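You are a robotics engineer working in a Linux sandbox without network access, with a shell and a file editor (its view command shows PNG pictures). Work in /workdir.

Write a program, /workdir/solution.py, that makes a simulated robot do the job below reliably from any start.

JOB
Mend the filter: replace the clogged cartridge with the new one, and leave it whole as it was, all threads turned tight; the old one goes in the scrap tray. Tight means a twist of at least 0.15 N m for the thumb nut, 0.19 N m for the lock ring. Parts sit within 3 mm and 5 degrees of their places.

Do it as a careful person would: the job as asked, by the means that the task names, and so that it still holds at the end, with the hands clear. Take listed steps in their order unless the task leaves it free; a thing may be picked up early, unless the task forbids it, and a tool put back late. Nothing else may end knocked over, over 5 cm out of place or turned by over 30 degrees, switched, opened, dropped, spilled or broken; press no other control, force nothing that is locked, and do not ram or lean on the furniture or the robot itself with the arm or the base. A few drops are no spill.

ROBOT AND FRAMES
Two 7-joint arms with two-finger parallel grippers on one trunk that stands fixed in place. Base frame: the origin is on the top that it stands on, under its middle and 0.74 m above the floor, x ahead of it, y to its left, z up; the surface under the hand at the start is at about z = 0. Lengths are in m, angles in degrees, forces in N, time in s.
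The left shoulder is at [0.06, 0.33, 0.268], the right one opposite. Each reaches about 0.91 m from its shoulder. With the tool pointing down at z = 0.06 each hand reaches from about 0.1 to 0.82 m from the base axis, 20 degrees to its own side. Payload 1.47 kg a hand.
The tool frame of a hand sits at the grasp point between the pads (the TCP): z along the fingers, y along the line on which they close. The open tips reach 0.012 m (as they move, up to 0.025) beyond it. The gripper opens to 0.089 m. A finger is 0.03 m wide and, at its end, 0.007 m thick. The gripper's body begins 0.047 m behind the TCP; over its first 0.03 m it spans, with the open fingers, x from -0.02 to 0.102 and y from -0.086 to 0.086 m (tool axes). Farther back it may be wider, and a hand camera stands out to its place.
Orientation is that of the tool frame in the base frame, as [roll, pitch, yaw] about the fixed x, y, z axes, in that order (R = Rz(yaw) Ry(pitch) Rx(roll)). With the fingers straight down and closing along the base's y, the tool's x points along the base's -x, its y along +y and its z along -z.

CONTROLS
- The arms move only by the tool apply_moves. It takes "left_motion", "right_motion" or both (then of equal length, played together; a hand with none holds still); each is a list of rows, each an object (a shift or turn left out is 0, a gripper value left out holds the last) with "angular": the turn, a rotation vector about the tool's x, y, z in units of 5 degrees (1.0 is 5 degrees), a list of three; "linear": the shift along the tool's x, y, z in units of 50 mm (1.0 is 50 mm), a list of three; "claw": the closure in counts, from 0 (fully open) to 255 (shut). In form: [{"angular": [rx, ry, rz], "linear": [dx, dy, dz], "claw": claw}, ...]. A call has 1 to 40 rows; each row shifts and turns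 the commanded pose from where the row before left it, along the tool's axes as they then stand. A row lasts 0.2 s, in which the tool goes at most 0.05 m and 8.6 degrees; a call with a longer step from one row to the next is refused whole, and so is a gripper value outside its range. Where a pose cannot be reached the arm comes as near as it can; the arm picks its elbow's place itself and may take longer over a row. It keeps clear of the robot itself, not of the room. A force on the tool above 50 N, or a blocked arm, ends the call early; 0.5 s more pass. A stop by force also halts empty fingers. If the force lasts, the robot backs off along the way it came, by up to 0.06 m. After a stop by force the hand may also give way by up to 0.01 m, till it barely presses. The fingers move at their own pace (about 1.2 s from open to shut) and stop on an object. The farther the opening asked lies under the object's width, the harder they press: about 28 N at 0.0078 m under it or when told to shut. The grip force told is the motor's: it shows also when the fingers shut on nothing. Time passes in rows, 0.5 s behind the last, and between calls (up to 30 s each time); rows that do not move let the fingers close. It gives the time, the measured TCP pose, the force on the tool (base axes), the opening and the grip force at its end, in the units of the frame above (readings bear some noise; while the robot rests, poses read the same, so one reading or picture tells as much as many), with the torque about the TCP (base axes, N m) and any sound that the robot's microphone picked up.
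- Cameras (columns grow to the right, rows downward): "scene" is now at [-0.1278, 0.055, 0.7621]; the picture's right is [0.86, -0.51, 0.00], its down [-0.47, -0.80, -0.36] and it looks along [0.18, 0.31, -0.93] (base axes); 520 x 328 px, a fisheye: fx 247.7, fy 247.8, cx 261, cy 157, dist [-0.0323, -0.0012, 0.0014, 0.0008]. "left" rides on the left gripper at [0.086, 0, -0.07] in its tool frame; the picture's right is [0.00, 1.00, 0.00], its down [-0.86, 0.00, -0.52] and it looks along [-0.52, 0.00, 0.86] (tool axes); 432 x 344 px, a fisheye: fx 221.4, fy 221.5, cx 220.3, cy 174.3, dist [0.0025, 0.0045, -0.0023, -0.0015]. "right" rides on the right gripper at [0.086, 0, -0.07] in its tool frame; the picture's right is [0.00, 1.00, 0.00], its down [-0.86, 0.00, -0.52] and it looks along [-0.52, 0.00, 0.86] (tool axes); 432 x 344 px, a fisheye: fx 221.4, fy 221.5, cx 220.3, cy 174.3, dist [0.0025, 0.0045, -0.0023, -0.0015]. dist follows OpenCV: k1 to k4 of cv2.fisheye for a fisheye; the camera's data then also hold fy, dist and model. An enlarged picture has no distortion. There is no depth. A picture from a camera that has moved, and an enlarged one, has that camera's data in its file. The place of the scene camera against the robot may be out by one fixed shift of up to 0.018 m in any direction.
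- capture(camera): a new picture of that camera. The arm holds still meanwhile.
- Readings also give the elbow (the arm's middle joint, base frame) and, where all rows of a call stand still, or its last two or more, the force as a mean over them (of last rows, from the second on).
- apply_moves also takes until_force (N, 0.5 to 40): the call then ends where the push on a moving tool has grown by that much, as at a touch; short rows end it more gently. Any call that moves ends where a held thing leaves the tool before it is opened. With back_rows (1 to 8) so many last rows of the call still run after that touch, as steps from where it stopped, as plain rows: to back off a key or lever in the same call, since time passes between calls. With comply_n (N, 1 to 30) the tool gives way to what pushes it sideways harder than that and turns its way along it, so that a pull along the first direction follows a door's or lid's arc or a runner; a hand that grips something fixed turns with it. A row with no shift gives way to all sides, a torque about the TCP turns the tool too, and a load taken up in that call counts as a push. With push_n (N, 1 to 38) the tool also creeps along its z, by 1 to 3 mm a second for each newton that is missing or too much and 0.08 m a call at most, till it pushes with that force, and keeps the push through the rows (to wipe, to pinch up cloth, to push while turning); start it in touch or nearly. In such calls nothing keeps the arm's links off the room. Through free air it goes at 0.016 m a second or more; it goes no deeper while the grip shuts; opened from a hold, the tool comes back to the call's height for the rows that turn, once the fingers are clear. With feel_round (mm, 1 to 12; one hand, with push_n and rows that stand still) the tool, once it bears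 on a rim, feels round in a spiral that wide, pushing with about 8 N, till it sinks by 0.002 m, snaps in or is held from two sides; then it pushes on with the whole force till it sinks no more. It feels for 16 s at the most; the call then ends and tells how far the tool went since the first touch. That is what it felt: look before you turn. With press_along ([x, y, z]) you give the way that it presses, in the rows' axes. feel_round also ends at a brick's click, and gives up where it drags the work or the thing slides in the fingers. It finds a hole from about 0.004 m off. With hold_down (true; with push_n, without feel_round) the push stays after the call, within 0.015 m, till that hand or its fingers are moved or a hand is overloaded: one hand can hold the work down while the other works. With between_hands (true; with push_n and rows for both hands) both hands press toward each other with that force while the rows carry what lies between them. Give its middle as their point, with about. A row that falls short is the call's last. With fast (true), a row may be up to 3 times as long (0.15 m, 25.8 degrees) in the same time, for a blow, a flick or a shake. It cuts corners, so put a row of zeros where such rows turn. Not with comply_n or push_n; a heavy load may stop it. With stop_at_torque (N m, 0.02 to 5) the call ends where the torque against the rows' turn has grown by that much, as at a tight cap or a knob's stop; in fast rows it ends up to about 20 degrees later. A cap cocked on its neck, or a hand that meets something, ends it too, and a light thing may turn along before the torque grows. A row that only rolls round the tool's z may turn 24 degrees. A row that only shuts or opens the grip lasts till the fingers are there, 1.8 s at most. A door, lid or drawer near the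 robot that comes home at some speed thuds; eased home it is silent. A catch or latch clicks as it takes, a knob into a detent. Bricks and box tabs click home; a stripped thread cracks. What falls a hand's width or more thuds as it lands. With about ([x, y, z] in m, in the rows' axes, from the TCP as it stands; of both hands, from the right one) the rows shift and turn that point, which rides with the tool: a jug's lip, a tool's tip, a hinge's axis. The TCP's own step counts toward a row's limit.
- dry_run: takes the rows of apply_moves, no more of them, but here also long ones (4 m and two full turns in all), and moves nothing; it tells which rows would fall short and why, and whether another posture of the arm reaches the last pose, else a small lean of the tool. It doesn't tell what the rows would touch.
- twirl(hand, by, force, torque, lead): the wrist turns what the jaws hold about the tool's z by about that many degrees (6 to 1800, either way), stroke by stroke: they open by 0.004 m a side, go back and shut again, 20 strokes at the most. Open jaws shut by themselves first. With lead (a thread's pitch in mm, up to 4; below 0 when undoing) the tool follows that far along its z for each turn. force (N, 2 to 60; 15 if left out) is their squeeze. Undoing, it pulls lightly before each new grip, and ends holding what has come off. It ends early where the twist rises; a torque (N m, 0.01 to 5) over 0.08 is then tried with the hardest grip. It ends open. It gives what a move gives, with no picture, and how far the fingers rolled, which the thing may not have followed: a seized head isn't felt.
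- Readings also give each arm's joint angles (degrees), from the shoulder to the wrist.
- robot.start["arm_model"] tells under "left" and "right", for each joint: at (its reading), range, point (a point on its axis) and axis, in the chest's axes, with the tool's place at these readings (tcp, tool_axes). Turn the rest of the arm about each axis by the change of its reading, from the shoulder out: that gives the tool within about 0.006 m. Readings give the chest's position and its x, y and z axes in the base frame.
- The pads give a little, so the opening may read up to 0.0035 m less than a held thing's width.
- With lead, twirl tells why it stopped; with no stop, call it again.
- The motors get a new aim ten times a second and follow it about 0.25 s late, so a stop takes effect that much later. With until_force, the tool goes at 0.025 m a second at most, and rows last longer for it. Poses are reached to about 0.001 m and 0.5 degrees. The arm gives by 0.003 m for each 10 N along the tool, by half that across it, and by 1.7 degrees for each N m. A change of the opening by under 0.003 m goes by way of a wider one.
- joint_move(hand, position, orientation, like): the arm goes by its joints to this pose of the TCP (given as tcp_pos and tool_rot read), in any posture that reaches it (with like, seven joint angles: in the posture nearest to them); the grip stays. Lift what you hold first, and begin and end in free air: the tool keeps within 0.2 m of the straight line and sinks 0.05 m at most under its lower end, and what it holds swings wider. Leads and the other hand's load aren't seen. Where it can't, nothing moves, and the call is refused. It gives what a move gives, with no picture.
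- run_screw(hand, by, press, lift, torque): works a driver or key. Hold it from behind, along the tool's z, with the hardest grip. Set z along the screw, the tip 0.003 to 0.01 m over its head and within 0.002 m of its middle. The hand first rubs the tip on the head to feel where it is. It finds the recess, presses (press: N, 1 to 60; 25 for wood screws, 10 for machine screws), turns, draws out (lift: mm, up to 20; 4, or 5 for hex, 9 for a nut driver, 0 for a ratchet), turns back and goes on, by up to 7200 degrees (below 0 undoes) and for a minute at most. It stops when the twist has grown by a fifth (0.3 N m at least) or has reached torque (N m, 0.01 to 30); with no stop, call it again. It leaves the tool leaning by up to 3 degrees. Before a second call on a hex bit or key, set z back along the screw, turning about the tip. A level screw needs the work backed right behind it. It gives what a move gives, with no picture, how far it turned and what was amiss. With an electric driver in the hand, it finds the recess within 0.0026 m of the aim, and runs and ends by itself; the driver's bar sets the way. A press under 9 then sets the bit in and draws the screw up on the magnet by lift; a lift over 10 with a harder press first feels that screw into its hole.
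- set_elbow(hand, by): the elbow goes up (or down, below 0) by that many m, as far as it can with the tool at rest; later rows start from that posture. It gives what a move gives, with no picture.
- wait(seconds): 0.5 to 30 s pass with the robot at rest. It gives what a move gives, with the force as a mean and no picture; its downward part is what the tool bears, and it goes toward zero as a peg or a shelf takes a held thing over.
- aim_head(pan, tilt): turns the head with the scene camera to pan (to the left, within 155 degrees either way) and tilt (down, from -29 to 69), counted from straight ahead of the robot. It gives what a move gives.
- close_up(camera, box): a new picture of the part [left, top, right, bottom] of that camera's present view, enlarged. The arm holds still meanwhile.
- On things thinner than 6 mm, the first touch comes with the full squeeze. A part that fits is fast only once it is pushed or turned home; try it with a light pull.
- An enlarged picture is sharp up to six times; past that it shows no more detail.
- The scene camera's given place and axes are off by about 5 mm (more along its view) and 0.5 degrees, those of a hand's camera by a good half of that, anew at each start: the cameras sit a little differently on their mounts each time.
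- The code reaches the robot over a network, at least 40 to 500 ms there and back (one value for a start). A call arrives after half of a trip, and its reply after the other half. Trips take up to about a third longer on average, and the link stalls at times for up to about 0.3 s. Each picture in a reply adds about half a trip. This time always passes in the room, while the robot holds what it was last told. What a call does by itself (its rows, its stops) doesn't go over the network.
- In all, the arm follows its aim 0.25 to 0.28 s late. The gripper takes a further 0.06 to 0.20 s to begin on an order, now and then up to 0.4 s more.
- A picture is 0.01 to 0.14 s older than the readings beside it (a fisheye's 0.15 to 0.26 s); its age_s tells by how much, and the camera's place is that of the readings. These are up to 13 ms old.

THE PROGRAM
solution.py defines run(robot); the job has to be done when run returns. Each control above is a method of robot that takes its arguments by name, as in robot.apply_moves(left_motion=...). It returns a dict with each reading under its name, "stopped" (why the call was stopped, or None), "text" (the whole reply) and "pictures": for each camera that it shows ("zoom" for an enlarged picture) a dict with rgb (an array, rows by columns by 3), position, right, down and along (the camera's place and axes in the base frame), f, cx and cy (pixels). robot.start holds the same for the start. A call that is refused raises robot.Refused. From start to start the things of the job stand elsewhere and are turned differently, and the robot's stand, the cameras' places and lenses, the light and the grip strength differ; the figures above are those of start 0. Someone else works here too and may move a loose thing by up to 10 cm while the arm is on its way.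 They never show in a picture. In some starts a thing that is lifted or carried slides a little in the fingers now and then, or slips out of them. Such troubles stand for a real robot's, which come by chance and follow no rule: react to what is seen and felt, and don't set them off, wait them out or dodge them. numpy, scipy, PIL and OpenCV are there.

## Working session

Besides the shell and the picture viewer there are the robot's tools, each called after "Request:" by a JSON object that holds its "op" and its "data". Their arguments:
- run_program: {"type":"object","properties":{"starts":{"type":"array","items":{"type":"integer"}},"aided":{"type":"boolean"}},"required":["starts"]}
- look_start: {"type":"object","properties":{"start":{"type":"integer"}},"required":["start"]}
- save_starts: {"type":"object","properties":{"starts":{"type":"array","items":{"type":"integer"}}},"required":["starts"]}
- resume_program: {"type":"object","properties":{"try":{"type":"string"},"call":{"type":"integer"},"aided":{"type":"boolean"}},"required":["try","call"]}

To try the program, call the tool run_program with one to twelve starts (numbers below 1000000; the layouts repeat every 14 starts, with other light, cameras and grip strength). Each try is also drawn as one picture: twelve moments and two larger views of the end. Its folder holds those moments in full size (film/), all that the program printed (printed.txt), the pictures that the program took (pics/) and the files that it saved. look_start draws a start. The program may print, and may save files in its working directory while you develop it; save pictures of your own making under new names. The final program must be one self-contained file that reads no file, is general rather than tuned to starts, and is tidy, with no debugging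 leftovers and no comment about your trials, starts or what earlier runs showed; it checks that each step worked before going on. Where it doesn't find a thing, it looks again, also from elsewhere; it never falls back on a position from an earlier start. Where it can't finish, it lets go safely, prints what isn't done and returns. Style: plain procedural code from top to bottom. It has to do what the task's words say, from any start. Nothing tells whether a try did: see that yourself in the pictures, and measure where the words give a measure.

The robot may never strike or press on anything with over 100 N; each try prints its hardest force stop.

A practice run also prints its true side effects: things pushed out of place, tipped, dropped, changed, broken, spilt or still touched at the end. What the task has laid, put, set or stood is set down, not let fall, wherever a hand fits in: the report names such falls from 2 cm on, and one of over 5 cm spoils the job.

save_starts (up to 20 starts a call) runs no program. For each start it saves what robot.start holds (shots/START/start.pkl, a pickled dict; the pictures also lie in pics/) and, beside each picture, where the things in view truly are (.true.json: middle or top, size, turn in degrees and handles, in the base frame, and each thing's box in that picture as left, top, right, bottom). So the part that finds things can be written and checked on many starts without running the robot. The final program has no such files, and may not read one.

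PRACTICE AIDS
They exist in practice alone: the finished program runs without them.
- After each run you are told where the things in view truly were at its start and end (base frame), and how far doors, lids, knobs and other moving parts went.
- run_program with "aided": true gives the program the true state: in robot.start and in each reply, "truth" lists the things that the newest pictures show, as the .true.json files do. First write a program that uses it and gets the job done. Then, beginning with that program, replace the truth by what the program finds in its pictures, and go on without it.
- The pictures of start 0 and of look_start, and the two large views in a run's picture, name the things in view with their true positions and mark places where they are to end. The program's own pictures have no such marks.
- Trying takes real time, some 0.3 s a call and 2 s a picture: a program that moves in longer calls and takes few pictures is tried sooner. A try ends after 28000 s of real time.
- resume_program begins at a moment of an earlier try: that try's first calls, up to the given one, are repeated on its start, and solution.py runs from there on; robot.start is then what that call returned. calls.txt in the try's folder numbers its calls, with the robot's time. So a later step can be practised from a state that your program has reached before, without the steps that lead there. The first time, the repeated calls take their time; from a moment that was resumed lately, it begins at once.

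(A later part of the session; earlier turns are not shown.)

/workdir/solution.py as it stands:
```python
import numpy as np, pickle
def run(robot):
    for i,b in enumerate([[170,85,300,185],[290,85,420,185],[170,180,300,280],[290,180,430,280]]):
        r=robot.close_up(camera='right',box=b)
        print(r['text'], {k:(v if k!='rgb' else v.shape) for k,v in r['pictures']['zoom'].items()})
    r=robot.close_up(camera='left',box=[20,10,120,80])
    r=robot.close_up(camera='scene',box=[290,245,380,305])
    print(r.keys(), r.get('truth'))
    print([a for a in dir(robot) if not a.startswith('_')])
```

```bash
cd /workdir; ls -R runs/002_start2; cat runs/002_start2/calls.txt; cat > mont.py <<'E'
import sys,glob
from PIL import Image, ImageDraw
def mont(files,out,cols=3,rot=0,scale=1):
    ims=[Image.open(f).convert('RGB').rotate(rot) for f in files]
    if scale!=1: ims=[i.resize((int(i.width*scale),int(i.height*scale)),Image.LANCZOS) for i in ims]
    w=max(i.width for i in ims);h=max(i.height for i in ims)
    M=Image.new('RGB',(w*cols,h*((len(ims)+cols-1)//cols)))
    d=ImageDraw.Draw(M)
    for k,i in enumerate(ims):
        M.paste(i,(w*(k%cols),h*(k//cols))); d.text((w*(k%cols)+2,h*(k//cols)+2),'/'.join(files[k].split('/')[-3::2]),fill=(255,255,0))
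    M.save(out)
if __name__=='__main__':
    mont(sys.argv[4:],'pics/m.png',int(sys.argv[1]),int(sys.argv[2]),float(sys.argv[3]))
E
python3 mont.py 3 180 1 runs/002_start2/pics/*zoom*.png
```

```text
runs/002_start2:
calls.txt
film
film.png
pics
printed.txt
solution.py

runs/002_start2/film:
00_0s.png
01_0s.png
02_0s.png
03_0s.png
04_0s.png
05_0s.png
06_1s.png
07_1s.png
08_1s.png
09_1s.png
10_1s.png
11_1s.png

runs/002_start2/pics:
000_left.json
000_left.png
000_right.json
000_right.png
000_scene.json
000_scene.png
001_zoom.json
001_zoom.png
002_zoom.json
002_zoom.png
003_zoom.json
003_zoom.png
004_zoom.json
004_zoom.png
005_zoom.json
005_zoom.png
006_zoom.json
006_zoom.png
1 0.1 s close_up
2 0.2 s close_up
3 0.3 s close_up
4 0.5 s close_up
5 0.6 s close_up
6 0.8 s close_up
```

View /workdir/pics/m.png

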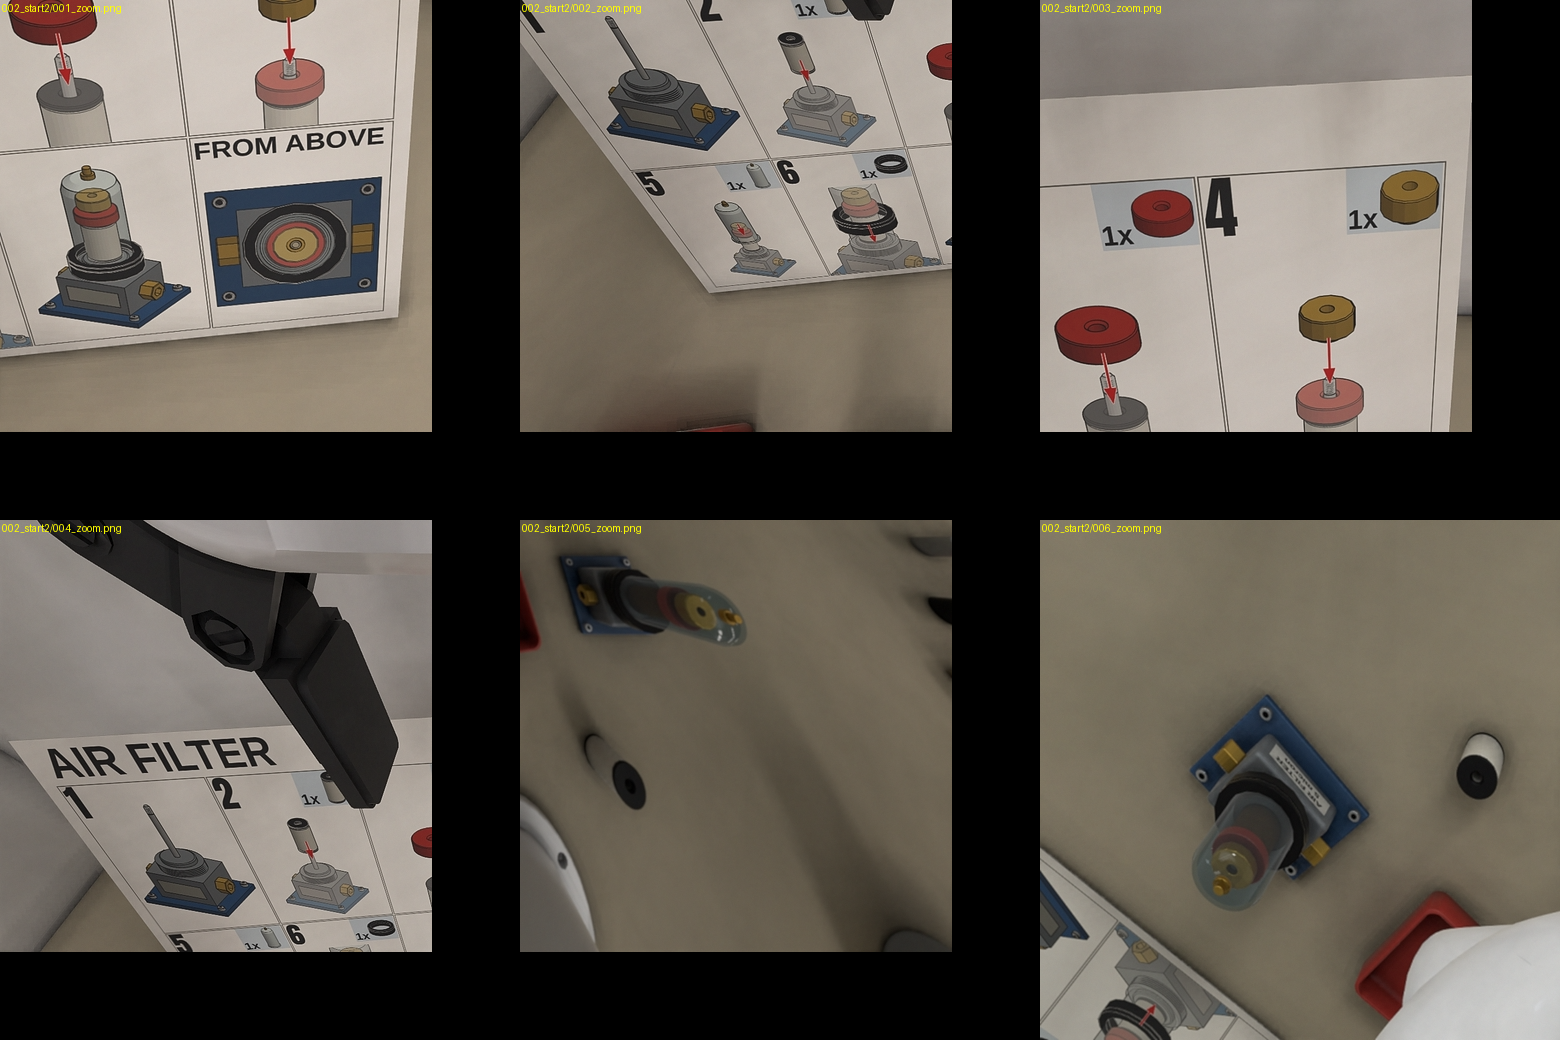

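```bash
cd /workdir; mkdir -p dev; cat > dev/lib0.py <<'E'
import numpy as np, pickle, time
from scipy.spatial.transform import Rotation as Rot
np.set_printoptions(precision=4,suppress=True,linewidth=160)
S={}
LOG=[]
def init(robot):
    S['robot']=robot; S['r']=dict(robot.start); S['t0']=time.time()
def call(name,**k):
    r=getattr(S['robot'],name)(**k)
    S['r'].update(r)
    LOG.append((name,k,r))
    return r
def dump():
    pickle.dump(LOG,open('log.pkl','wb'))
def pose(h):
    return np.array(S['r'][h+'_tcp_pos']),Rot.from_euler('xyz',S['r'][h+'_tool_rot'],degrees=True).as_matrix()
def Rz(a): return Rot.from_euler('z',a,degrees=True).as_matrix()
def Ry(a): return Rot.from_euler('y',a,degrees=True).as_matrix()
def tool(az,tilt=0):
    """camera side towards azimuth az; tilt>0: fingers point towards az (camera on top)"""
    return Rz(az)@Ry(-tilt)@np.diag([1.,-1,-1])
def rows_to(p0,R0,p1,R1,step=0.04,turn=8):
    w=Rot.from_matrix(R0.T@R1).as_rotvec(degrees=True)
    n=max(1,int(np.ceil(max(np.linalg.norm(p1-p0)/step,np.linalg.norm(w)/turn))))
    out=[];R=R0
    for i in range(n):
        out.append({'linear':(R.T@(p1-p0)/n/0.05).tolist(),'angular':(w/n/5).tolist()})
        R=R@Rot.from_rotvec(w/n,degrees=True).as_matrix()
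    return out
def play(h,rows,**k):
    for i in range(0,len(rows),40):
        r=call('apply_moves',**{h+'_motion':rows[i:i+40]},**k)
        if r['stopped']: break
    return r
def go(h,p=None,R=None,step=0.04,turn=8,claw=None,**k):
    p0,R0=pose(h)
    p=p0 if p is None else np.array(p,float); R=R0 if R is None else R
    rows=rows_to(p0,R0,p,R,step,turn)
    if claw is not None: rows[0]['claw']=claw
    return play(h,rows,**k)
def grip(h,c):
    return play(h,[{'claw':c}])
def st(h,tag=''):
    r=S['r']
    print(tag,'t',r['t'],r[h+'_tcp_pos'],r[h+'_tool_rot'],'F',r[h+'_ft_force'],'T',r[h+'_wrist_torque'],'w',r[h+'_gripper_width'],r[h+'_gripper_force'],r['stopped'] or '')
def project(pic,P):
    d=np.atleast_2d(P)-pic['position']
    x,y,z=d@pic['right'],d@pic['down'],d@pic['along']
    if 'dist' not in pic: return np.stack([pic['cx']+pic['f']*x/z,pic['cy']+pic['f']*y/z],-1)
    rr=np.hypot(x,y)+1e-12; th=np.arctan2(rr,z); k=pic['dist']
    td=th*(1+k[0]*th**2+k[1]*th**4+k[2]*th**6+k[3]*th**8)
    return np.stack([pic['cx']+pic['f']*td*x/rr,pic['cy']+pic['fy']*td*y/rr],-1)
def zoom(cam,P,rad,pic=None):
    pic=pic or call('capture',camera=cam)['pictures'][cam]
    u=project(pic,P)[0]; s=pic['f']*rad/np.linalg.norm(np.array(P)-pic['position'])
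    H,W=pic['rgb'].shape[:2]
    return call('close_up',camera=cam,box=[int(max(0,u[0]-s)),int(max(0,u[1]-s)),int(min(W,u[0]+s)),int(min(H,u[1]+s))])['pictures']['zoom']
def truth(name):
    return [t for t in S['r']['truth'] if t['name']==name and 'centre' in t][0]
def tr(*names):
    for t in S['r'].get('truth',[]):
        if t['name'] in names and 'centre' in t: print('   ',t['name'],t['centre'],t['yaw'],t['tilt'],t['foot_top_z'])
def run(robot):
    init(robot)
    try: main(robot)
    finally:
        dump(); print('real',round(time.time()-S['t0']))
E
cat > dev/e1.py <<'E'
def main(robot):
    F=np.array([0.277,0.16,0])
    r=go('right',[0.28,-0.08,0.25],tool(180)); print(r['text'],r['pictures'].keys())
    r=go('right',[0.28,-0.08,0.25],tool(180)); st('right')
    r=play('right',[{}]); st('right')
    r=go('left',[0.28,0.3,0.3],tool(-90,0)); st('left')
    r=go('left',[0.277,0.16,0.2],tool(-90,0)); st('left')
    zoom('left',F+[0,0,0.1],0.07)
    zoom('left',F+[0,0,0.05],0.04)
    r=go('left',[0.3,0.3,0.2],tool(180,0)); st('left')
    r=go('right',[0.277,0.0,0.08],tool(90,90)); st('right'); print(r['text'])
    zoom('right',F+[0,0,0.1],0.07)
    zoom('right',F+[0,0,0.05],0.04)
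    zoom('right',F+[0,0,0.125],0.04)
    r=go('right',[0.3,0.0,0.2],tool(90,100)); st('right')
    zoom('right',[0.27,0.3,0.27],0.12)
    grip('left',255); st('left')
    zoom('right',[0.27,0.3,0.27],0.12)
    call('capture',camera='left')
    r=go('left',[0.3,0.3,0.2],tool(90,0),claw=90); st('left')
    zoom('right',[0.3,0.3,0.27],0.12)
    for c in (0,50,100,150,200,230): grip('left',c); st('left',c)
    print(call('dry_run',left_motion=[{'linear':[5,-5,0]},{'angular':[0,0,50]}])['text'])
E
cat dev/lib0.py dev/e1.py > solution.py
```

```text
(no output)
```

Request:
{"op": "run_program", "data": {"starts": [2], "aided": true}}

```text
start 2: the program ran to its end; ended at 32 s after 34 calls; force stops 0; side effects: none; picture: runs/003_start2/film.png
truly, at the start (base frame, m): cartridge middle [0.144, 0.222, 0.022], turned -176.0 degrees; baffle disc middle [0.277, 0.16, 0.106], turned -90.0 degrees; filter bowl middle [0.277, 0.16, 0.104], turned -90.0 degrees; thumb nut middle [0.277, 0.16, 0.118], turned -90.0 degrees; lock ring middle [0.277, 0.16, 0.053], turned -90.0 degrees; clogged cartridge middle [0.277, 0.16, 0.079], turned -90.0 degrees; scrap tray top [0.273, 0.338, 0.004], turned 97.0 degrees; filter leaflet middle [0.538, 0.159, 0.133], turned -85.0 degrees; scrap tray middle [0.273, 0.338, 0.018], turned 97.0 degrees
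truly, at the end (base frame, m): cartridge middle [0.144, 0.222, 0.022], turned -176.0 degrees; baffle disc middle [0.277, 0.16, 0.106], turned -90.0 degrees; filter bowl middle [0.278, 0.16, 0.104], turned -90.0 degrees; thumb nut middle [0.277, 0.16, 0.118], turned -90.0 degrees; lock ring middle [0.277, 0.16, 0.053], turned -90.0 degrees; clogged cartridge middle [0.277, 0.16, 0.079], turned -90.0 degrees; scrap tray top [0.273, 0.338, 0.004], turned 97.0 degrees; scrap tray middle [0.273, 0.338, 0.018], turned 97.0 degrees; filter leaflet middle [0.538, 0.159, 0.133], turned -85.0 degrees; round locating stop middle [0.259, -0.26, 0.014], turned -90.0 degrees; spacer sleeve middle [0.329, -0.305, 0.016], turned -90.0 degrees; rest pad middle [0.261, -0.319, 0.006], turned -90.0 degrees; pine rail blank middle [0.184, -0.303, 0.01], turned -90.0 degrees; rest pad middle [0.261, -0.377, 0.006], turned -90.0 degrees
9.3, -0.4, -91.0] F [-0.4, 0.2, 0.2] T [0.02, -0.01, -0.03] w 0.0888 0.2 
 t 10.1 [0.2729, 0.2867, 0.3031] [-179.1, -0.6, -92.0] F [-0.2, -0.4, 0.4] T [-0.02, 0.0, -0.04] w 0.0888 0.1 stopped in row 2 (left hand): the arm was blocked (upper arm on something outside); the commanded pose is now the measured one
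 t 13.9 [0.2758, 0.0002, 0.0795] [158.3, -89.6, 111.5] F [0.9, -1.0, 0.1] T [0.0, 0.03, -0.02] w 0.0888 0.1 
t: 13.9
left_tcp_pos: [0.2728, 0.2868, 0.3031]
left_tool_rot: [-179.1, -0.6, -92.0]
left_ft_force: [-1.0, 0.3, 0.1]
left_wrist_torque: [0.03, 0.0, -0.01]
left_gripper_width: 0.0888
left_gripper_force: 0.1
left_joint angles: [-125.2, -108.9, 18.0, 133.0, 39.5, 152.3, 172.6]
left_elbow: [0.2431, 0.1008, 0.218]
right_tcp_pos: [0.2758, 0.0002, 0.0795]
right_tool_rot: [158.3, -89.6, 111.5]
right_ft_force: [0.9, -1.0, 0.1]
right_wrist_torque: [0.0, 0.03, -0.02]
right_gripper_width: 0.0888
right_gripper_force: 0.1
right_joint angles: [67.8, 36.4, -39.9, 158.6, 123.6, 112.6, -174.2]
right_elbow: [0.1683, -0.1537, 0.4797]
right joints allow a turn about the tool's z of: [360.0, -30.0]
the left upper arm leant on something, up to 11 N
chest position: [-0.0, 0.0001, 0.268]
chest axes: [[1.0, 0.0, 0.0001], [0.0, 1.0, 0.0], [-0.0001, 0.0, 1.0]]
head pan, tilt: [56.3, 40.9]
hardest press of base, trunk or arm so far: 52 N
stops so far: 2
 t 16.2 [0.3021, -0.0003, 0.2022] [-0.4, -79.9, -89.6] F [0.9, -0.2, 0.0] T [0.03, -0.02, 0.0] w 0.0888 0.0 
 t 18.6 [0.2728, 0.2867, 0.303] [-179.1, -0.6, -92.0] F [0.0, -0.1, -0.5] T [-0.03, 0.01, 0.01] w 0.0 22.4 
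 t 24.2 [0.2996, 0.3, 0.1991] [-179.8, 0.0, 89.8] F [-0.8, -0.6, 0.0] T [0.01, 0.0, 0.02] w 0.0575 0.1 
0 t 26.0 [0.2996, 0.2999, 0.1992] [-179.8, 0.0, 90.0] F [0.3, 0.3, -0.1] T [-0.02, -0.02, 0.03] w 0.089 0.0 
50 t 27.2 [0.2996, 0.3, 0.1991] [-179.8, 0.0, 90.0] F [0.4, -0.4, 0.0] T [0.01, 0.02, -0.03] w 0.0716 0.1 
100 t 28.4 [0.2996, 0.3, 0.1991] [-179.8, 0.0, 90.0] F [-0.4, -1.0, -0.5] T [-0.01, 0.03, 0.0] w 0.0536 0.1 
150 t 29.6 [0.2996, 0.3, 0.1991] [-179.8, 0.0, 90.0] F [0.4, 0.6, -0.3] T [0.01, 0.02, 0.02] w 0.0368 0.2 
200 t 30.8 [0.2996, 0.3, 0.199] [-179.8, 0.0, 90.0] F [-0.1, -0.2, 0.1] T [-0.01, -0.03, 0.0] w 0.0187 0.0 
230 t 32.0 [0.2996, 0.3, 0.199] [-179.8, 0.0, 90.0] F [-0.5, 0.6, -0.4] T [-0.01, 0.03, 0.0] w 0.0095 0.1 
left hand would fall short: row 1, 2 (row 1: the arm would meet the robot's body; short by 0.281 m and 0.0 degrees; another posture of the arm reaches the last pose)
real 38
```

```bash
cd /workdir; head -c 2200 runs/003_start2/printed.txt; ls runs/003_start2/pics | grep png | tr '\n' ' '; python3 mont.py 4 180 0.9 runs/003_start2/pics/*zoom*.png
```

```text
t: 1.9
left_tcp_pos: [0.4094, 0.431, 0.3555]
left_tool_rot: [-180.0, 0.0, 179.9]
left_ft_force: [-0.2, 0.5, 0.1]
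left_wrist_torque: [0.0, -0.02, -0.01]
left_gripper_width: 0.0888
left_gripper_force: 0.1
left_joint angles: [-59.1, -27.3, 32.6, 117.2, 14.4, 86.5, 149.5]
left_elbow: [0.0359, 0.2302, 0.5502]
right_tcp_pos: [0.281, -0.0829, 0.2498]
right_tool_rot: [180.0, 0.1, -180.0]
right_ft_force: [-0.1, -1.3, 0.1]
right_wrist_torque: [0.0, 0.04, 0.02]
right_gripper_width: 0.0888
right_gripper_force: 0.1
right_joint angles: [36.4, -28.6, 10.1, 139.7, 5.2, 68.5, -136.5]
right_elbow: [-0.0218, -0.3781, 0.5494]
right joints allow a turn about the tool's z of: [350.0, -110.0]
chest position: [-0.0, 0.0001, 0.268]
chest axes: [[1.0, -0.0001, 0.0], [0.0001, 1.0, 0.0], [0.0, 0.0, 1.0]]
head pan, tilt: [56.3, 40.9] dict_keys([])
 t 2.7 [0.2794, -0.0792, 0.2497] [180.0, 0.0, -180.0] F [-0.5, -0.6, -0.1] T [0.05, -0.03, 0.0] w 0.0888 0.0 
 t 3.6 [0.2794, -0.0794, 0.2496] [180.0, 0.0, -180.0] F [0.4, 0.2, 0.1] T [0.03, 0.0, -0.01] w 0.0888 0.2 
 t 7.8 [0.2729, 0.2971, 0.3097] [-179.8, -0.1, -90.8] F [-0.1, -0.1, 0.6] T [0.02, -0.01, 0.0] w 0.0888 0.2 stopped in row 12 (left hand): the arm was blocked (upper arm on something outside); the commanded pose is now the measured one
 t 8.6 [0.2728, 0.286, 0.3039] [-179.3, -0.4, -91.0] F [-0.4, 0.2, 0.2] T [0.02, -0.01, -0.03] w 0.0888 0.2 
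 t 10.1 [0.2729, 0.2867, 0.3031] [-179.1, -0.6, -92.0] F [-0.2, -0.4, 0.4] T [-0.02, 0.0, -0.04] w 0.0888 0.1 stopped in row 2 (left hand): the arm was blocked (upper arm on something outside); the commanded pose is now the measured one
 t 13.9 [0.2758, 0.0002, 0.0795] [158.3, -89.6, 111.5] F [0.9, -1.0, 0.1] T [0.0, 0.03, -0.02] w 0.0888 0.1 
t: 13.9
left_tcp_pos: [0.2728, 0.2868, 0.3031]
left_tool_rot: [-179.1, -0.6, -92.0]
left_ft_force: [-1.0, 0.3, 0.1]
left_wrist_torque: [0.03, 0.0, -0.01]
left_gripper_width: 0.0888
left_gripper_force: 0.1
left_joint angles: [-125.2, -108.9, 18.0, 133.0, 39.5, 152.3, 172.6]
left_elbow: [0.2431, 0.1008, 0.218]
right_tcp_pos: [0.2758, 0.0002, 0.0795]
right_tool_rot: [158.3, -89.6, 111.5]
right_ft_force: [0.9, -1.0, 0.1]
right_wrist_torque: [0.0, 0.03, -0.02]
r000_left.png 000_right.png 000_scene.png 007_left.png 008_zoom.png 009_left.png 010_zoom.png 014_right.png 015_zoom.png 016_right.png 017_zoom.png 018_right.png 019_zoom.png 021_right.png 022_zoom.png 024_right.png 025_zoom.png 026_left.png 030_right.png 031_zoom.png 
```

View /workdir/runs/003_start2/film.png

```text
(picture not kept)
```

View /workdir/pics/m.png

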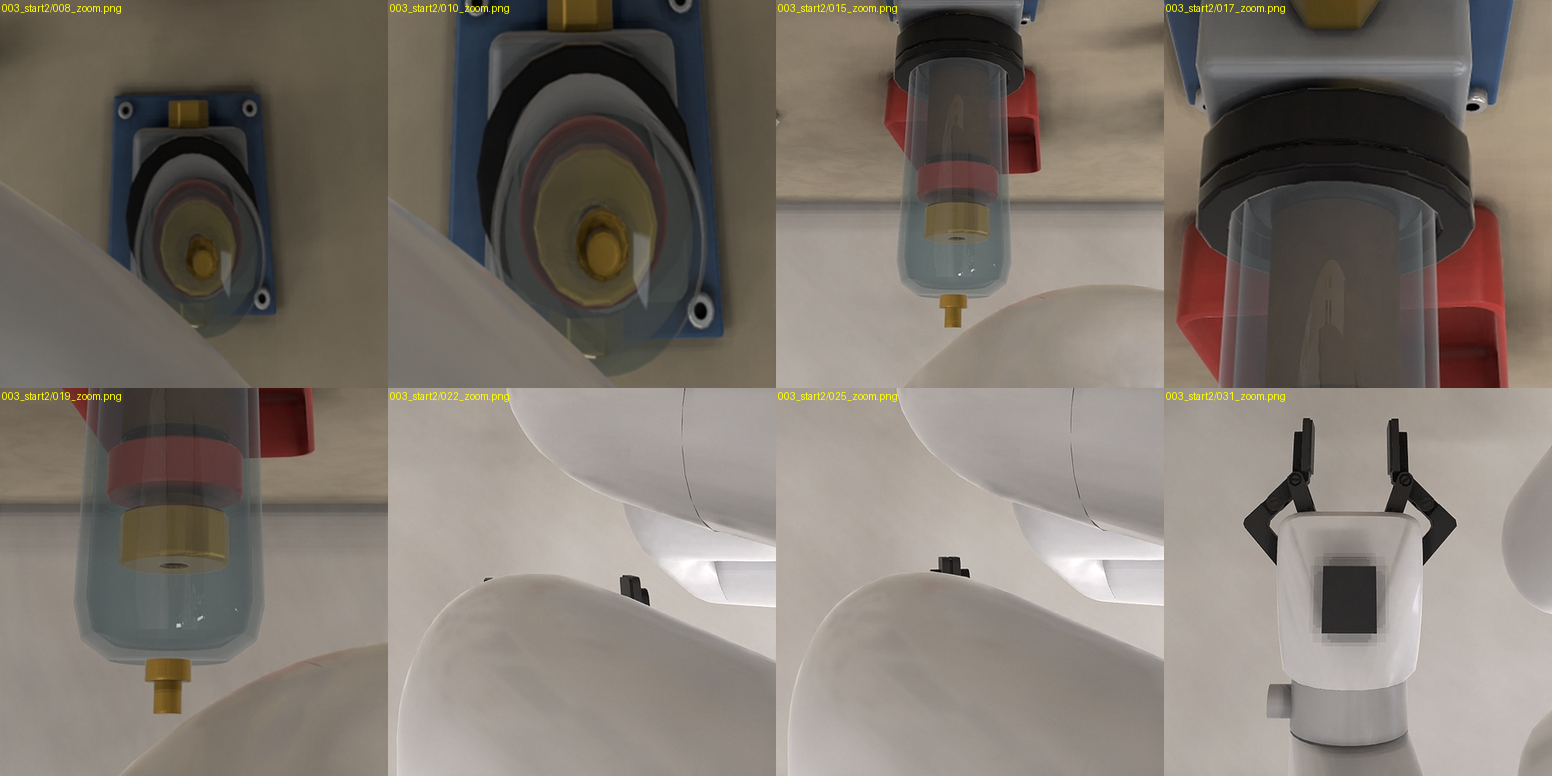

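```bash
cd /workdir; cat >> dev/lib0.py <<'E'
def rodr(a,th):
    K=np.array([[0,-a[2],a[1]],[a[2],0,-a[0]],[-a[1],a[0],0]])
    return np.eye(3)+np.sin(th)*K+(1-np.cos(th))*K@K
def fk(h,q):
    m=S['model'][h]; R=np.eye(3); t=np.array(S['chest']); P=[];A=[]
    for i in range(7):
        a=np.array(m['axis'][i]);a=a/np.linalg.norm(a); p=np.array(m['point'][i])
        P.append(R@p+t);A.append(R@a)
        Ri=rodr(a,np.radians(q[i]-m['at'][i]))
        t=t+R@(p-Ri@p); R=R@Ri
    return R@np.array(m['tcp'])+t, R@np.array(m['tool_axes']).T, np.array(P),np.array(A)
def ik(h,p,R,q,it=40):
    q=np.array(q,float); rg=np.array(S['model'][h]['range'])
    for _ in range(it):
        p0,R0,P,A=fk(h,q)
        e=np.r_[p-p0,0.3*Rot.from_matrix(R@R0.T).as_rotvec()]
        if np.linalg.norm(e)<2e-4: break
        J=np.vstack([np.cross(A,p0-P).T,0.3*A.T])
        d=J.T@np.linalg.solve(J@J.T+1e-4*np.eye(6),e)
        d*=min(1,0.4/np.abs(d).max())
        q=np.clip(q+np.degrees(d),rg[:,0],rg[:,1])
    return q,np.linalg.norm(e)
def setmodel(s):
    S['model']=s['arm_model'];S['chest']=s['chest position']
def J(h): return np.array(S['r'][h+'_joint angles'])
def predict(h,p,R,q=None):
    q=J(h) if q is None else q; p0,R0,_,_=fk(h,q); w=Rot.from_matrix(R0.T@R).as_rotvec()
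    for s in np.linspace(0,1,20): q,e=ik(h,p0+s*(np.array(p)-p0),R0@Rot.from_rotvec(s*w).as_matrix(),q)
    return q
E
cat > dev/e2.py <<'E'
def g(h,p,R,**k):
    q=predict(h,p,R); r=go(h,p,R,**k); print(h,p,'->',r[h+'_tcp_pos'],r[h+'_tool_rot'],r['stopped'] or '', '\n   pred',q.round(0),'got',J(h).round(0))
    r=call('wait',seconds=0.5); print('   ',r[h+'_tcp_pos'],r[h+'_tool_rot'],'fk',fk(h,J(h))[0])
def main(robot):
    setmodel(robot.start)
    g('right',[0.3,-0.05,0.3],tool(180))
    g('left',[0.3,0.3,0.25],tool(135))
    g('left',[0.277,0.16,0.22],tool(90))
    g('left',[0.277,0.16,0.22],tool(0))
    g('left',[0.277,0.16,0.22],tool(-90))
    g('left',[0.16,0.2,0.12],tool(-90))
    g('left',[0.2,0.36,0.12],tool(0))
    g('left',[0.3,0.3,0.2],tool(0))
    for i in range(6):
        r=play('left',[{'linear':[0.004,0,0]}]); print(r['left_tcp_pos'],r['left_tool_rot'])
    for i in range(6):
        r=play('left',[{'linear':[-0.004,0,0]}]); print(r['left_tcp_pos'],r['left_tool_rot'])
    g('right',[0.3,0.0,0.25],tool(90))
    g('right',[0.3,0.1,0.22],tool(90,60))
    g('right',[0.3,0.1,0.22],tool(90,100))
    zoom('right',[0.33,0.3,0.27],0.11)
    grip('left',255)
    zoom('right',[0.33,0.3,0.27],0.11)
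    call('capture',camera='left')
E
cat dev/lib0.py dev/e2.py > solution.py
```

```text
(no output)
```

Request:
{"op": "run_program", "data": {"starts": [2], "aided": true}}

```text
start 2: the program ran to its end; ended at 49 s after 40 calls; force stops 0; side effects: none; picture: runs/004_start2/film.png
truly, at the start (base frame, m): cartridge middle [0.144, 0.222, 0.022], turned -176.0 degrees; baffle disc middle [0.277, 0.16, 0.106], turned -90.0 degrees; filter bowl middle [0.277, 0.16, 0.104], turned -90.0 degrees; thumb nut middle [0.277, 0.16, 0.118], turned -90.0 degrees; lock ring middle [0.277, 0.16, 0.053], turned -90.0 degrees; clogged cartridge middle [0.277, 0.16, 0.079], turned -90.0 degrees; scrap tray top [0.273, 0.338, 0.004], turned 97.0 degrees; filter leaflet middle [0.538, 0.159, 0.133], turned -85.0 degrees; scrap tray middle [0.273, 0.338, 0.018], turned 97.0 degrees
truly, at the end (base frame, m): cartridge middle [0.144, 0.222, 0.022], turned -176.0 degrees; baffle disc middle [0.277, 0.16, 0.106], turned -90.0 degrees; filter bowl middle [0.277, 0.16, 0.104], turned -90.0 degrees; thumb nut middle [0.277, 0.16, 0.118], turned -90.0 degrees; lock ring middle [0.277, 0.16, 0.053], turned -90.0 degrees; clogged cartridge middle [0.277, 0.16, 0.079], turned -90.0 degrees; scrap tray top [0.273, 0.338, 0.004], turned 97.0 degrees; scrap tray middle [0.273, 0.338, 0.018], turned 97.0 degrees; filter leaflet middle [0.538, 0.159, 0.133], turned -85.0 degrees; round locating stop middle [0.259, -0.26, 0.014], turned -90.0 degrees
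, 0.1597, 0.2213] [-179.9, -0.2, 90.0] fk [0.2757 0.1598 0.2216]
left [0.277, 0.16, 0.22] -> [0.2791, 0.1595, 0.2205] [179.7, 0.2, 0.0]  
   pred [ 11. -43.  23. 152.  16.  70.  23.] got [ 11. -42.  22. 151.  16.  70.  22.]
    [0.279, 0.1594, 0.2205] [179.7, 0.2, -0.1] fk [0.2789 0.1596 0.2205]
left [0.277, 0.16, 0.22] -> [0.2762, 0.1591, 0.221] [-179.8, 0.2, -90.4]  
   pred [ 32. -40.   5. 152.   3.  67. -55.] got [ 33. -40.   5. 152.   3.  68. -55.]
    [0.2764, 0.1591, 0.2211] [-179.8, 0.2, -90.3] fk [0.2762 0.1592 0.2211]
left [0.16, 0.2, 0.12] -> [0.1594, 0.2039, 0.1214] [-179.9, -0.1, -89.7]  
   pred [ 44. -72.  11. 181.  12.  71. -46.] got [ 38. -75.  18. 181.  18.  74. -52.]
    [0.1594, 0.2037, 0.1218] [-180.0, -0.1, -89.7] fk [0.1596 0.2037 0.1222]
left [0.2, 0.36, 0.12] -> [0.1611, 0.2089, 0.1214] [180.0, 0.0, -86.4]  
   pred [-47. -96.  41. 181.  41.  95. -48.] got [ 32. -78.  24. 181.  24.  77. -55.]
    [0.161, 0.2089, 0.1213] [180.0, -0.1, -86.4] fk [0.1613 0.2091 0.1216]
left [0.3, 0.3, 0.2] -> [0.2999, 0.2972, 0.199] [179.8, 0.3, 0.0]  
   pred [-20. -51.  23. 159.  19.  71. -11.] got [-19. -51.  24. 159.  19.  71. -11.]
    [0.2995, 0.2971, 0.1986] [179.9, 0.2, -0.2] fk [0.2993 0.2972 0.1991]
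[0.3005, 0.2964, 0.1987] [179.9, 0.2, -0.2]
[0.3004, 0.2965, 0.1987] [179.9, 0.2, -0.2]
[0.3016, 0.2967, 0.1986] [179.9, 0.2, -0.2]
[0.3017, 0.2966, 0.1975] [179.9, 0.2, -0.2]
[0.3016, 0.2966, 0.1975] [179.9, 0.2, -0.2]
[0.303, 0.2971, 0.1977] [179.9, 0.2, -0.2]
[0.3022, 0.2976, 0.1976] [179.9, 0.2, -0.2]
[0.3022, 0.2976, 0.1975] [179.9, 0.2, -0.2]
[0.3017, 0.2965, 0.1986] [179.9, 0.2, -0.2]
[0.3017, 0.2965, 0.1985] [179.9, 0.2, -0.2]
[0.3004, 0.2974, 0.1986] [179.9, 0.2, -0.2]
[0.2999, 0.2965, 0.1984] [179.9, 0.2, -0.2]
right [0.3, 0.0, 0.25] -> [0.2983, 0.0025, 0.2488] [-179.8, -0.1, 90.0]  
   pred [ 24. -14.  27. 126.   7.  66. -42.] got [ 25. -14.  27. 126.   7.  66. -42.]
    [0.2983, 0.0025, 0.2488] [-179.7, 0.0, 90.1] fk [0.2984 0.0028 0.2493]
right [0.3, 0.1, 0.22] -> [0.2994, 0.101, 0.2209] [179.6, -60.0, 90.2]  
   pred [  46.  -11.    7.  145.  104.   33. -126.] got [  47.  -11.    6.  145.  104.   33. -126.]
    [0.2997, 0.1009, 0.221] [179.7, -60.0, 90.1] fk [0.3001 0.1008 0.2214]
right [0.3, 0.1, 0.22] -> [0.3009, 0.0984, 0.2199] [1.0, -80.0, -91.2]  
   pred [  40.    9.   -2.  152.  129.   88. -165.] got [  40.    9.   -1.  152.  130.   88. -166.]
    [0.3004, 0.0989, 0.2198] [0.7, -79.9, -90.8] fk [0.3004 0.0989 0.2197]
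real 26
```

```bash
cd /workdir; head -c 700 runs/004_start2/printed.txt; python3 - <<'E'
import pickle
L=pickle.load(open('runs/004_start2/log.pkl','rb'))
for i in (10,12): print([l for l in L[i][2]['text'].split('\n') if not l.startswith(('left_','right_','chest'))], L[i][2]['stopped'])
E
python3 mont.py 3 0 1.2 runs/004_start2/pics/*zoom*.png runs/004_start2/pics/040_left.png
```

```text
right [0.3, -0.05, 0.3] -> [0.3012, -0.0529, 0.2999] [179.9, 0.2, -180.0]  
   pred [  37.  -22.   11.  126.    4.   75. -134.] got [  36.  -22.   11.  127.    4.   75. -135.]
    [0.3015, -0.0526, 0.3001] [-180.0, 0.0, -180.0] fk [ 0.3015 -0.0522  0.3   ]
left [0.3, 0.3, 0.25] -> [0.2995, 0.3013, 0.248] [-179.9, 0.0, 135.2]  
   pred [-32. -56.  28. 151.  23.  83. 117.] got [-32. -56.  28. 151.  23.  82. 117.]
    [0.2997, 0.3016, 0.2483] [-180.0, 0.0, 135.3] fk [0.2997 0.3016 0.2482]
left [0.277, 0.16, 0.22] -> [0.2754, 0.1594, 0.2213] [-179.9, -0.2, 89.9]  
   pred [-11. -52.  39. 150.  31.  77.  98.] got [-10. -52.  39. 150.  30.  77.  99.]
    [0.2755, 0.1597, 0.2213] [-179.9, -0.2, 90.['t: 18.6', "left joints allow a turn about the tool's z of: [110.0, -30.0]", 'head pan, tilt: [56.3, 40.9]'] None
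['t: 20.9', "left hand out of reach, approached as far as the arm can: row 1 (row 1: the arm would meet the robot's body; short by 0.007 m and 4.0 degrees)", "left joints allow a turn about the tool's z of: [120.0, 0.0]", 'head pan, tilt: [56.3, 40.9]'] NoneTraceback (most recent call last):
  File "/workdir/mont.py", line 13, in <module>
    mont(sys.argv[4:],'pics/m.png',int(sys.argv[1]),int(sys.argv[2]),float(sys.argv[3]))
    ~~~~^^^^^^^^^^^^^^^^^^^^^^^^^^^^^^^^^^^^^^^^^^^^^^^^^^^^^^^^^^^^^^^^^^^^^^^^^^^^^^^^
  File "/workdir/mont.py", line 4, in mont
    ims=[Image.open(f).convert('RGB').rotate(rot) for f in files]
         ~~~~~~~~~~^^^
    fp = builtins.open(filename, "rb")
FileNotFoundError: [Errno 2] No such file or directory: 'runs/004_start2/pics/040_left.png'
```

View /workdir/pics/m.png

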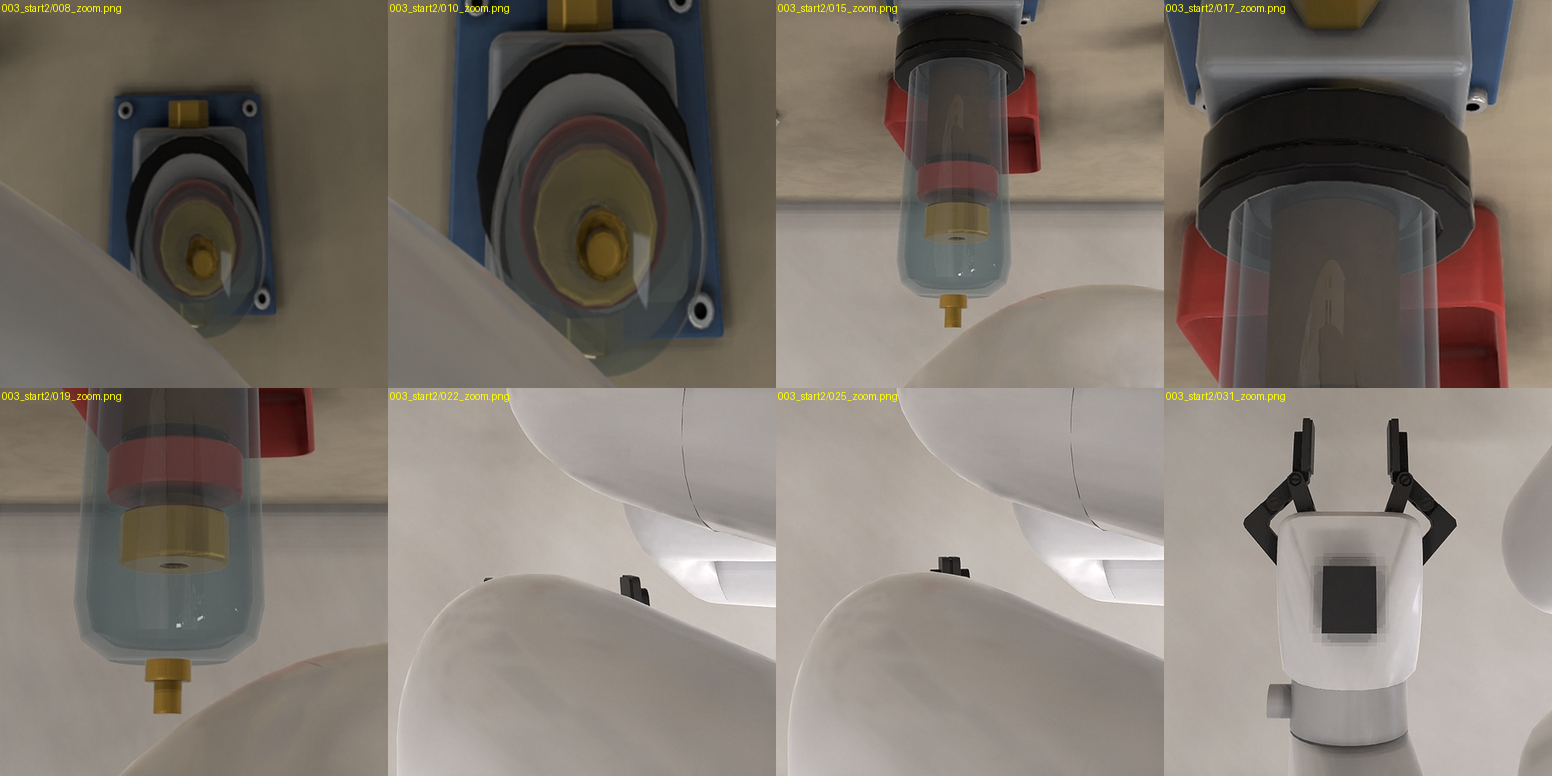

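```bash
cd /workdir; ls runs/004_start2/pics/*.png; python3 mont.py 3 0 1 runs/004_start2/pics/*zoom*.png $(ls runs/004_start2/pics/*left.png | tail -1)
```

```text
runs/004_start2/pics/000_left.png
runs/004_start2/pics/000_right.png
runs/004_start2/pics/000_scene.png
runs/004_start2/pics/042_right.png
runs/004_start2/pics/043_zoom.png
runs/004_start2/pics/046_right.png
runs/004_start2/pics/047_zoom.png
runs/004_start2/pics/048_left.png
```

View /workdir/pics/m.png

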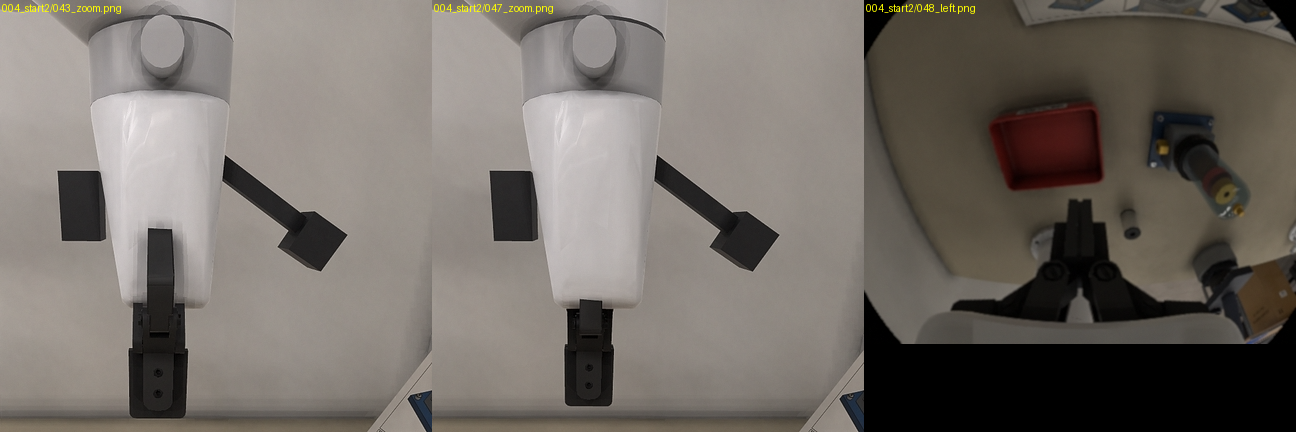

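```bash
cd /workdir; python3 - <<'E'
import pickle,sys
sys.path.insert(0,'dev')
from lib0 import *
L=pickle.load(open('runs/004_start2/log.pkl','rb'))
for n,k,r in L[15:28]: print(r['left_joint angles'],r['left_tcp_pos'],r['left_elbow'])
Z=[r['pictures']['zoom'] for n,k,r in L if n=='close_up']
def ray(p,u,v): return p['along']+p['right']*(u-p['cx'])/p['f']+p['down']*(v-p['cy'])/p['f']
def on(p,u,v,y):
    d=ray(p,u,v); return p['position']+d*(y-p['position'][1])/d[1]
T=np.array([0.2999,0.2965,0.1984])
for nm,u,v,dy in [('cam',320,271,-.012),('cam',347,234,-.012),('cam',317,211,-.012),('cam',290,247,-.012),('cam far',278,243,.012),('strut',222,178,0),('box',61,240,-.015),('box',58,171,-.015),('palm',122,303,-.035),('palm',205,305,-.035),('tip',130,418,-.048),('tip',185,418,-.048),('pad top',130,349,-.048),('flange',91,100,0),('flange',230,100,0),('conn',162,42,-.055)]:
    print(nm,(on(Z[0],u,v,T[1]+dy)-T)*[1,1,-1])
print('closed tip',(on(Z[1],566-432,406,T[1]-.003)-T)*[1,1,-1],(on(Z[1],566-432,346,T[1]-.003)-T)*[1,1,-1])
L=pickle.load(open('runs/003_start2/log.pkl','rb'))
Z=[r['pictures']['zoom'] for n,k,r in L if n=='close_up']
T=np.array([0.2996,0.3,0.1991])
for nm,u,v in [('tip',1308,418),('knuckle',1244,523),('knuckle',1456,523),('palm',1280,515),('body',1276,560),('body',1284,675),('conn',1267,700),('j',1287,480),('fo',1294,433)]:
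    print(nm,(on(Z[-1],432-(u-1164)/.9,432-(v-388)/.9,T[1])-T)*[1,1,-1])
E
python3 mont.py 2 0 1.7 runs/003_start2/pics/015_zoom.png runs/003_start2/pics/017_zoom.png
```

```text
[-19.3, -51.4, 23.5, 159.0, 19.3, 71.2, -10.8] [0.2995, 0.2971, 0.1986] [-0.1201, 0.2449, 0.4877]
[-19.3, -51.1, 23.6, 158.9, 19.3, 71.1, -10.7] [0.3005, 0.2964, 0.1987] [-0.12, 0.2482, 0.4877]
[-19.3, -51.1, 23.6, 158.9, 19.3, 71.1, -10.7] [0.3004, 0.2965, 0.1987] [-0.12, 0.2482, 0.4877]
[-19.4, -50.7, 23.7, 158.7, 19.3, 70.8, -10.8] [0.3016, 0.2967, 0.1986] [-0.1175, 0.2469, 0.4914]
[-19.4, -50.7, 23.7, 158.9, 19.4, 70.6, -10.8] [0.3017, 0.2966, 0.1975] [-0.1175, 0.2469, 0.4914]
[-19.4, -50.7, 23.7, 158.9, 19.4, 70.6, -10.8] [0.3016, 0.2966, 0.1975] [-0.1175, 0.2469, 0.4914]
[-19.5, -50.3, 23.8, 158.7, 19.3, 70.4, -10.8] [0.303, 0.2971, 0.1977] [-0.1152, 0.2456, 0.4912]
[-19.5, -50.5, 23.6, 158.8, 19.3, 70.5, -10.9] [0.3022, 0.2976, 0.1976] [-0.1169, 0.2447, 0.4914]
[-19.5, -50.5, 23.6, 158.8, 19.3, 70.5, -10.8] [0.3022, 0.2976, 0.1975] [-0.1177, 0.2445, 0.4915]
[-19.4, -50.7, 23.6, 158.7, 19.3, 70.8, -10.7] [0.3017, 0.2965, 0.1986] [-0.1177, 0.2451, 0.4923]
[-19.4, -50.7, 23.6, 158.7, 19.3, 70.8, -10.7] [0.3017, 0.2965, 0.1985] [-0.1177, 0.2451, 0.4923]
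[-19.3, -51.0, 23.5, 158.9, 19.2, 70.9, -10.8] [0.3004, 0.2974, 0.1986] [-0.1192, 0.2432, 0.4904]
[-19.2, -51.2, 23.5, 159.0, 19.3, 71.0, -10.7] [0.2999, 0.2965, 0.1984] [-0.124, 0.2442, 0.4896]
cam [ 0.1014 -0.012  -0.0645]
cam [ 0.1141 -0.012  -0.0855]
cam [ 0.0949 -0.012  -0.0978]
cam [ 0.0818 -0.012  -0.0782]
cam far [ 0.0812  0.012  -0.0793]
strut [ 0.0414  0.     -0.1157]
box [-0.0518 -0.015  -0.082 ]
box [-0.0509 -0.015  -0.1178]
palm [-0.0161 -0.035  -0.0493]
palm [ 0.0306 -0.035  -0.0483]
tip [-0.012  -0.048   0.0156]
tip [ 0.0203 -0.048   0.0156]
pad top [-0.0114 -0.048  -0.0263]
flange [-0.033   0.     -0.1544]
flange [ 0.0435  0.     -0.1546]
conn [ 0.0044 -0.055  -0.1636]
closed tip [-0.0112 -0.003   0.0275] [-0.0107 -0.003  -0.0154]
tip [ 0.0385 -0.      0.0271]
knuckle [ 0.0829 -0.     -0.0522]
knuckle [-0.0727 -0.     -0.0522]
palm [ 0.0568 -0.     -0.0466]
body [ 0.058  -0.     -0.0775]
body [ 0.0487 -0.     -0.1488]
conn [ 0.0591 -0.     -0.163 ]
j [ 0.0528 -0.     -0.0212]
fo [ 0.0491 -0.      0.015 ]
```

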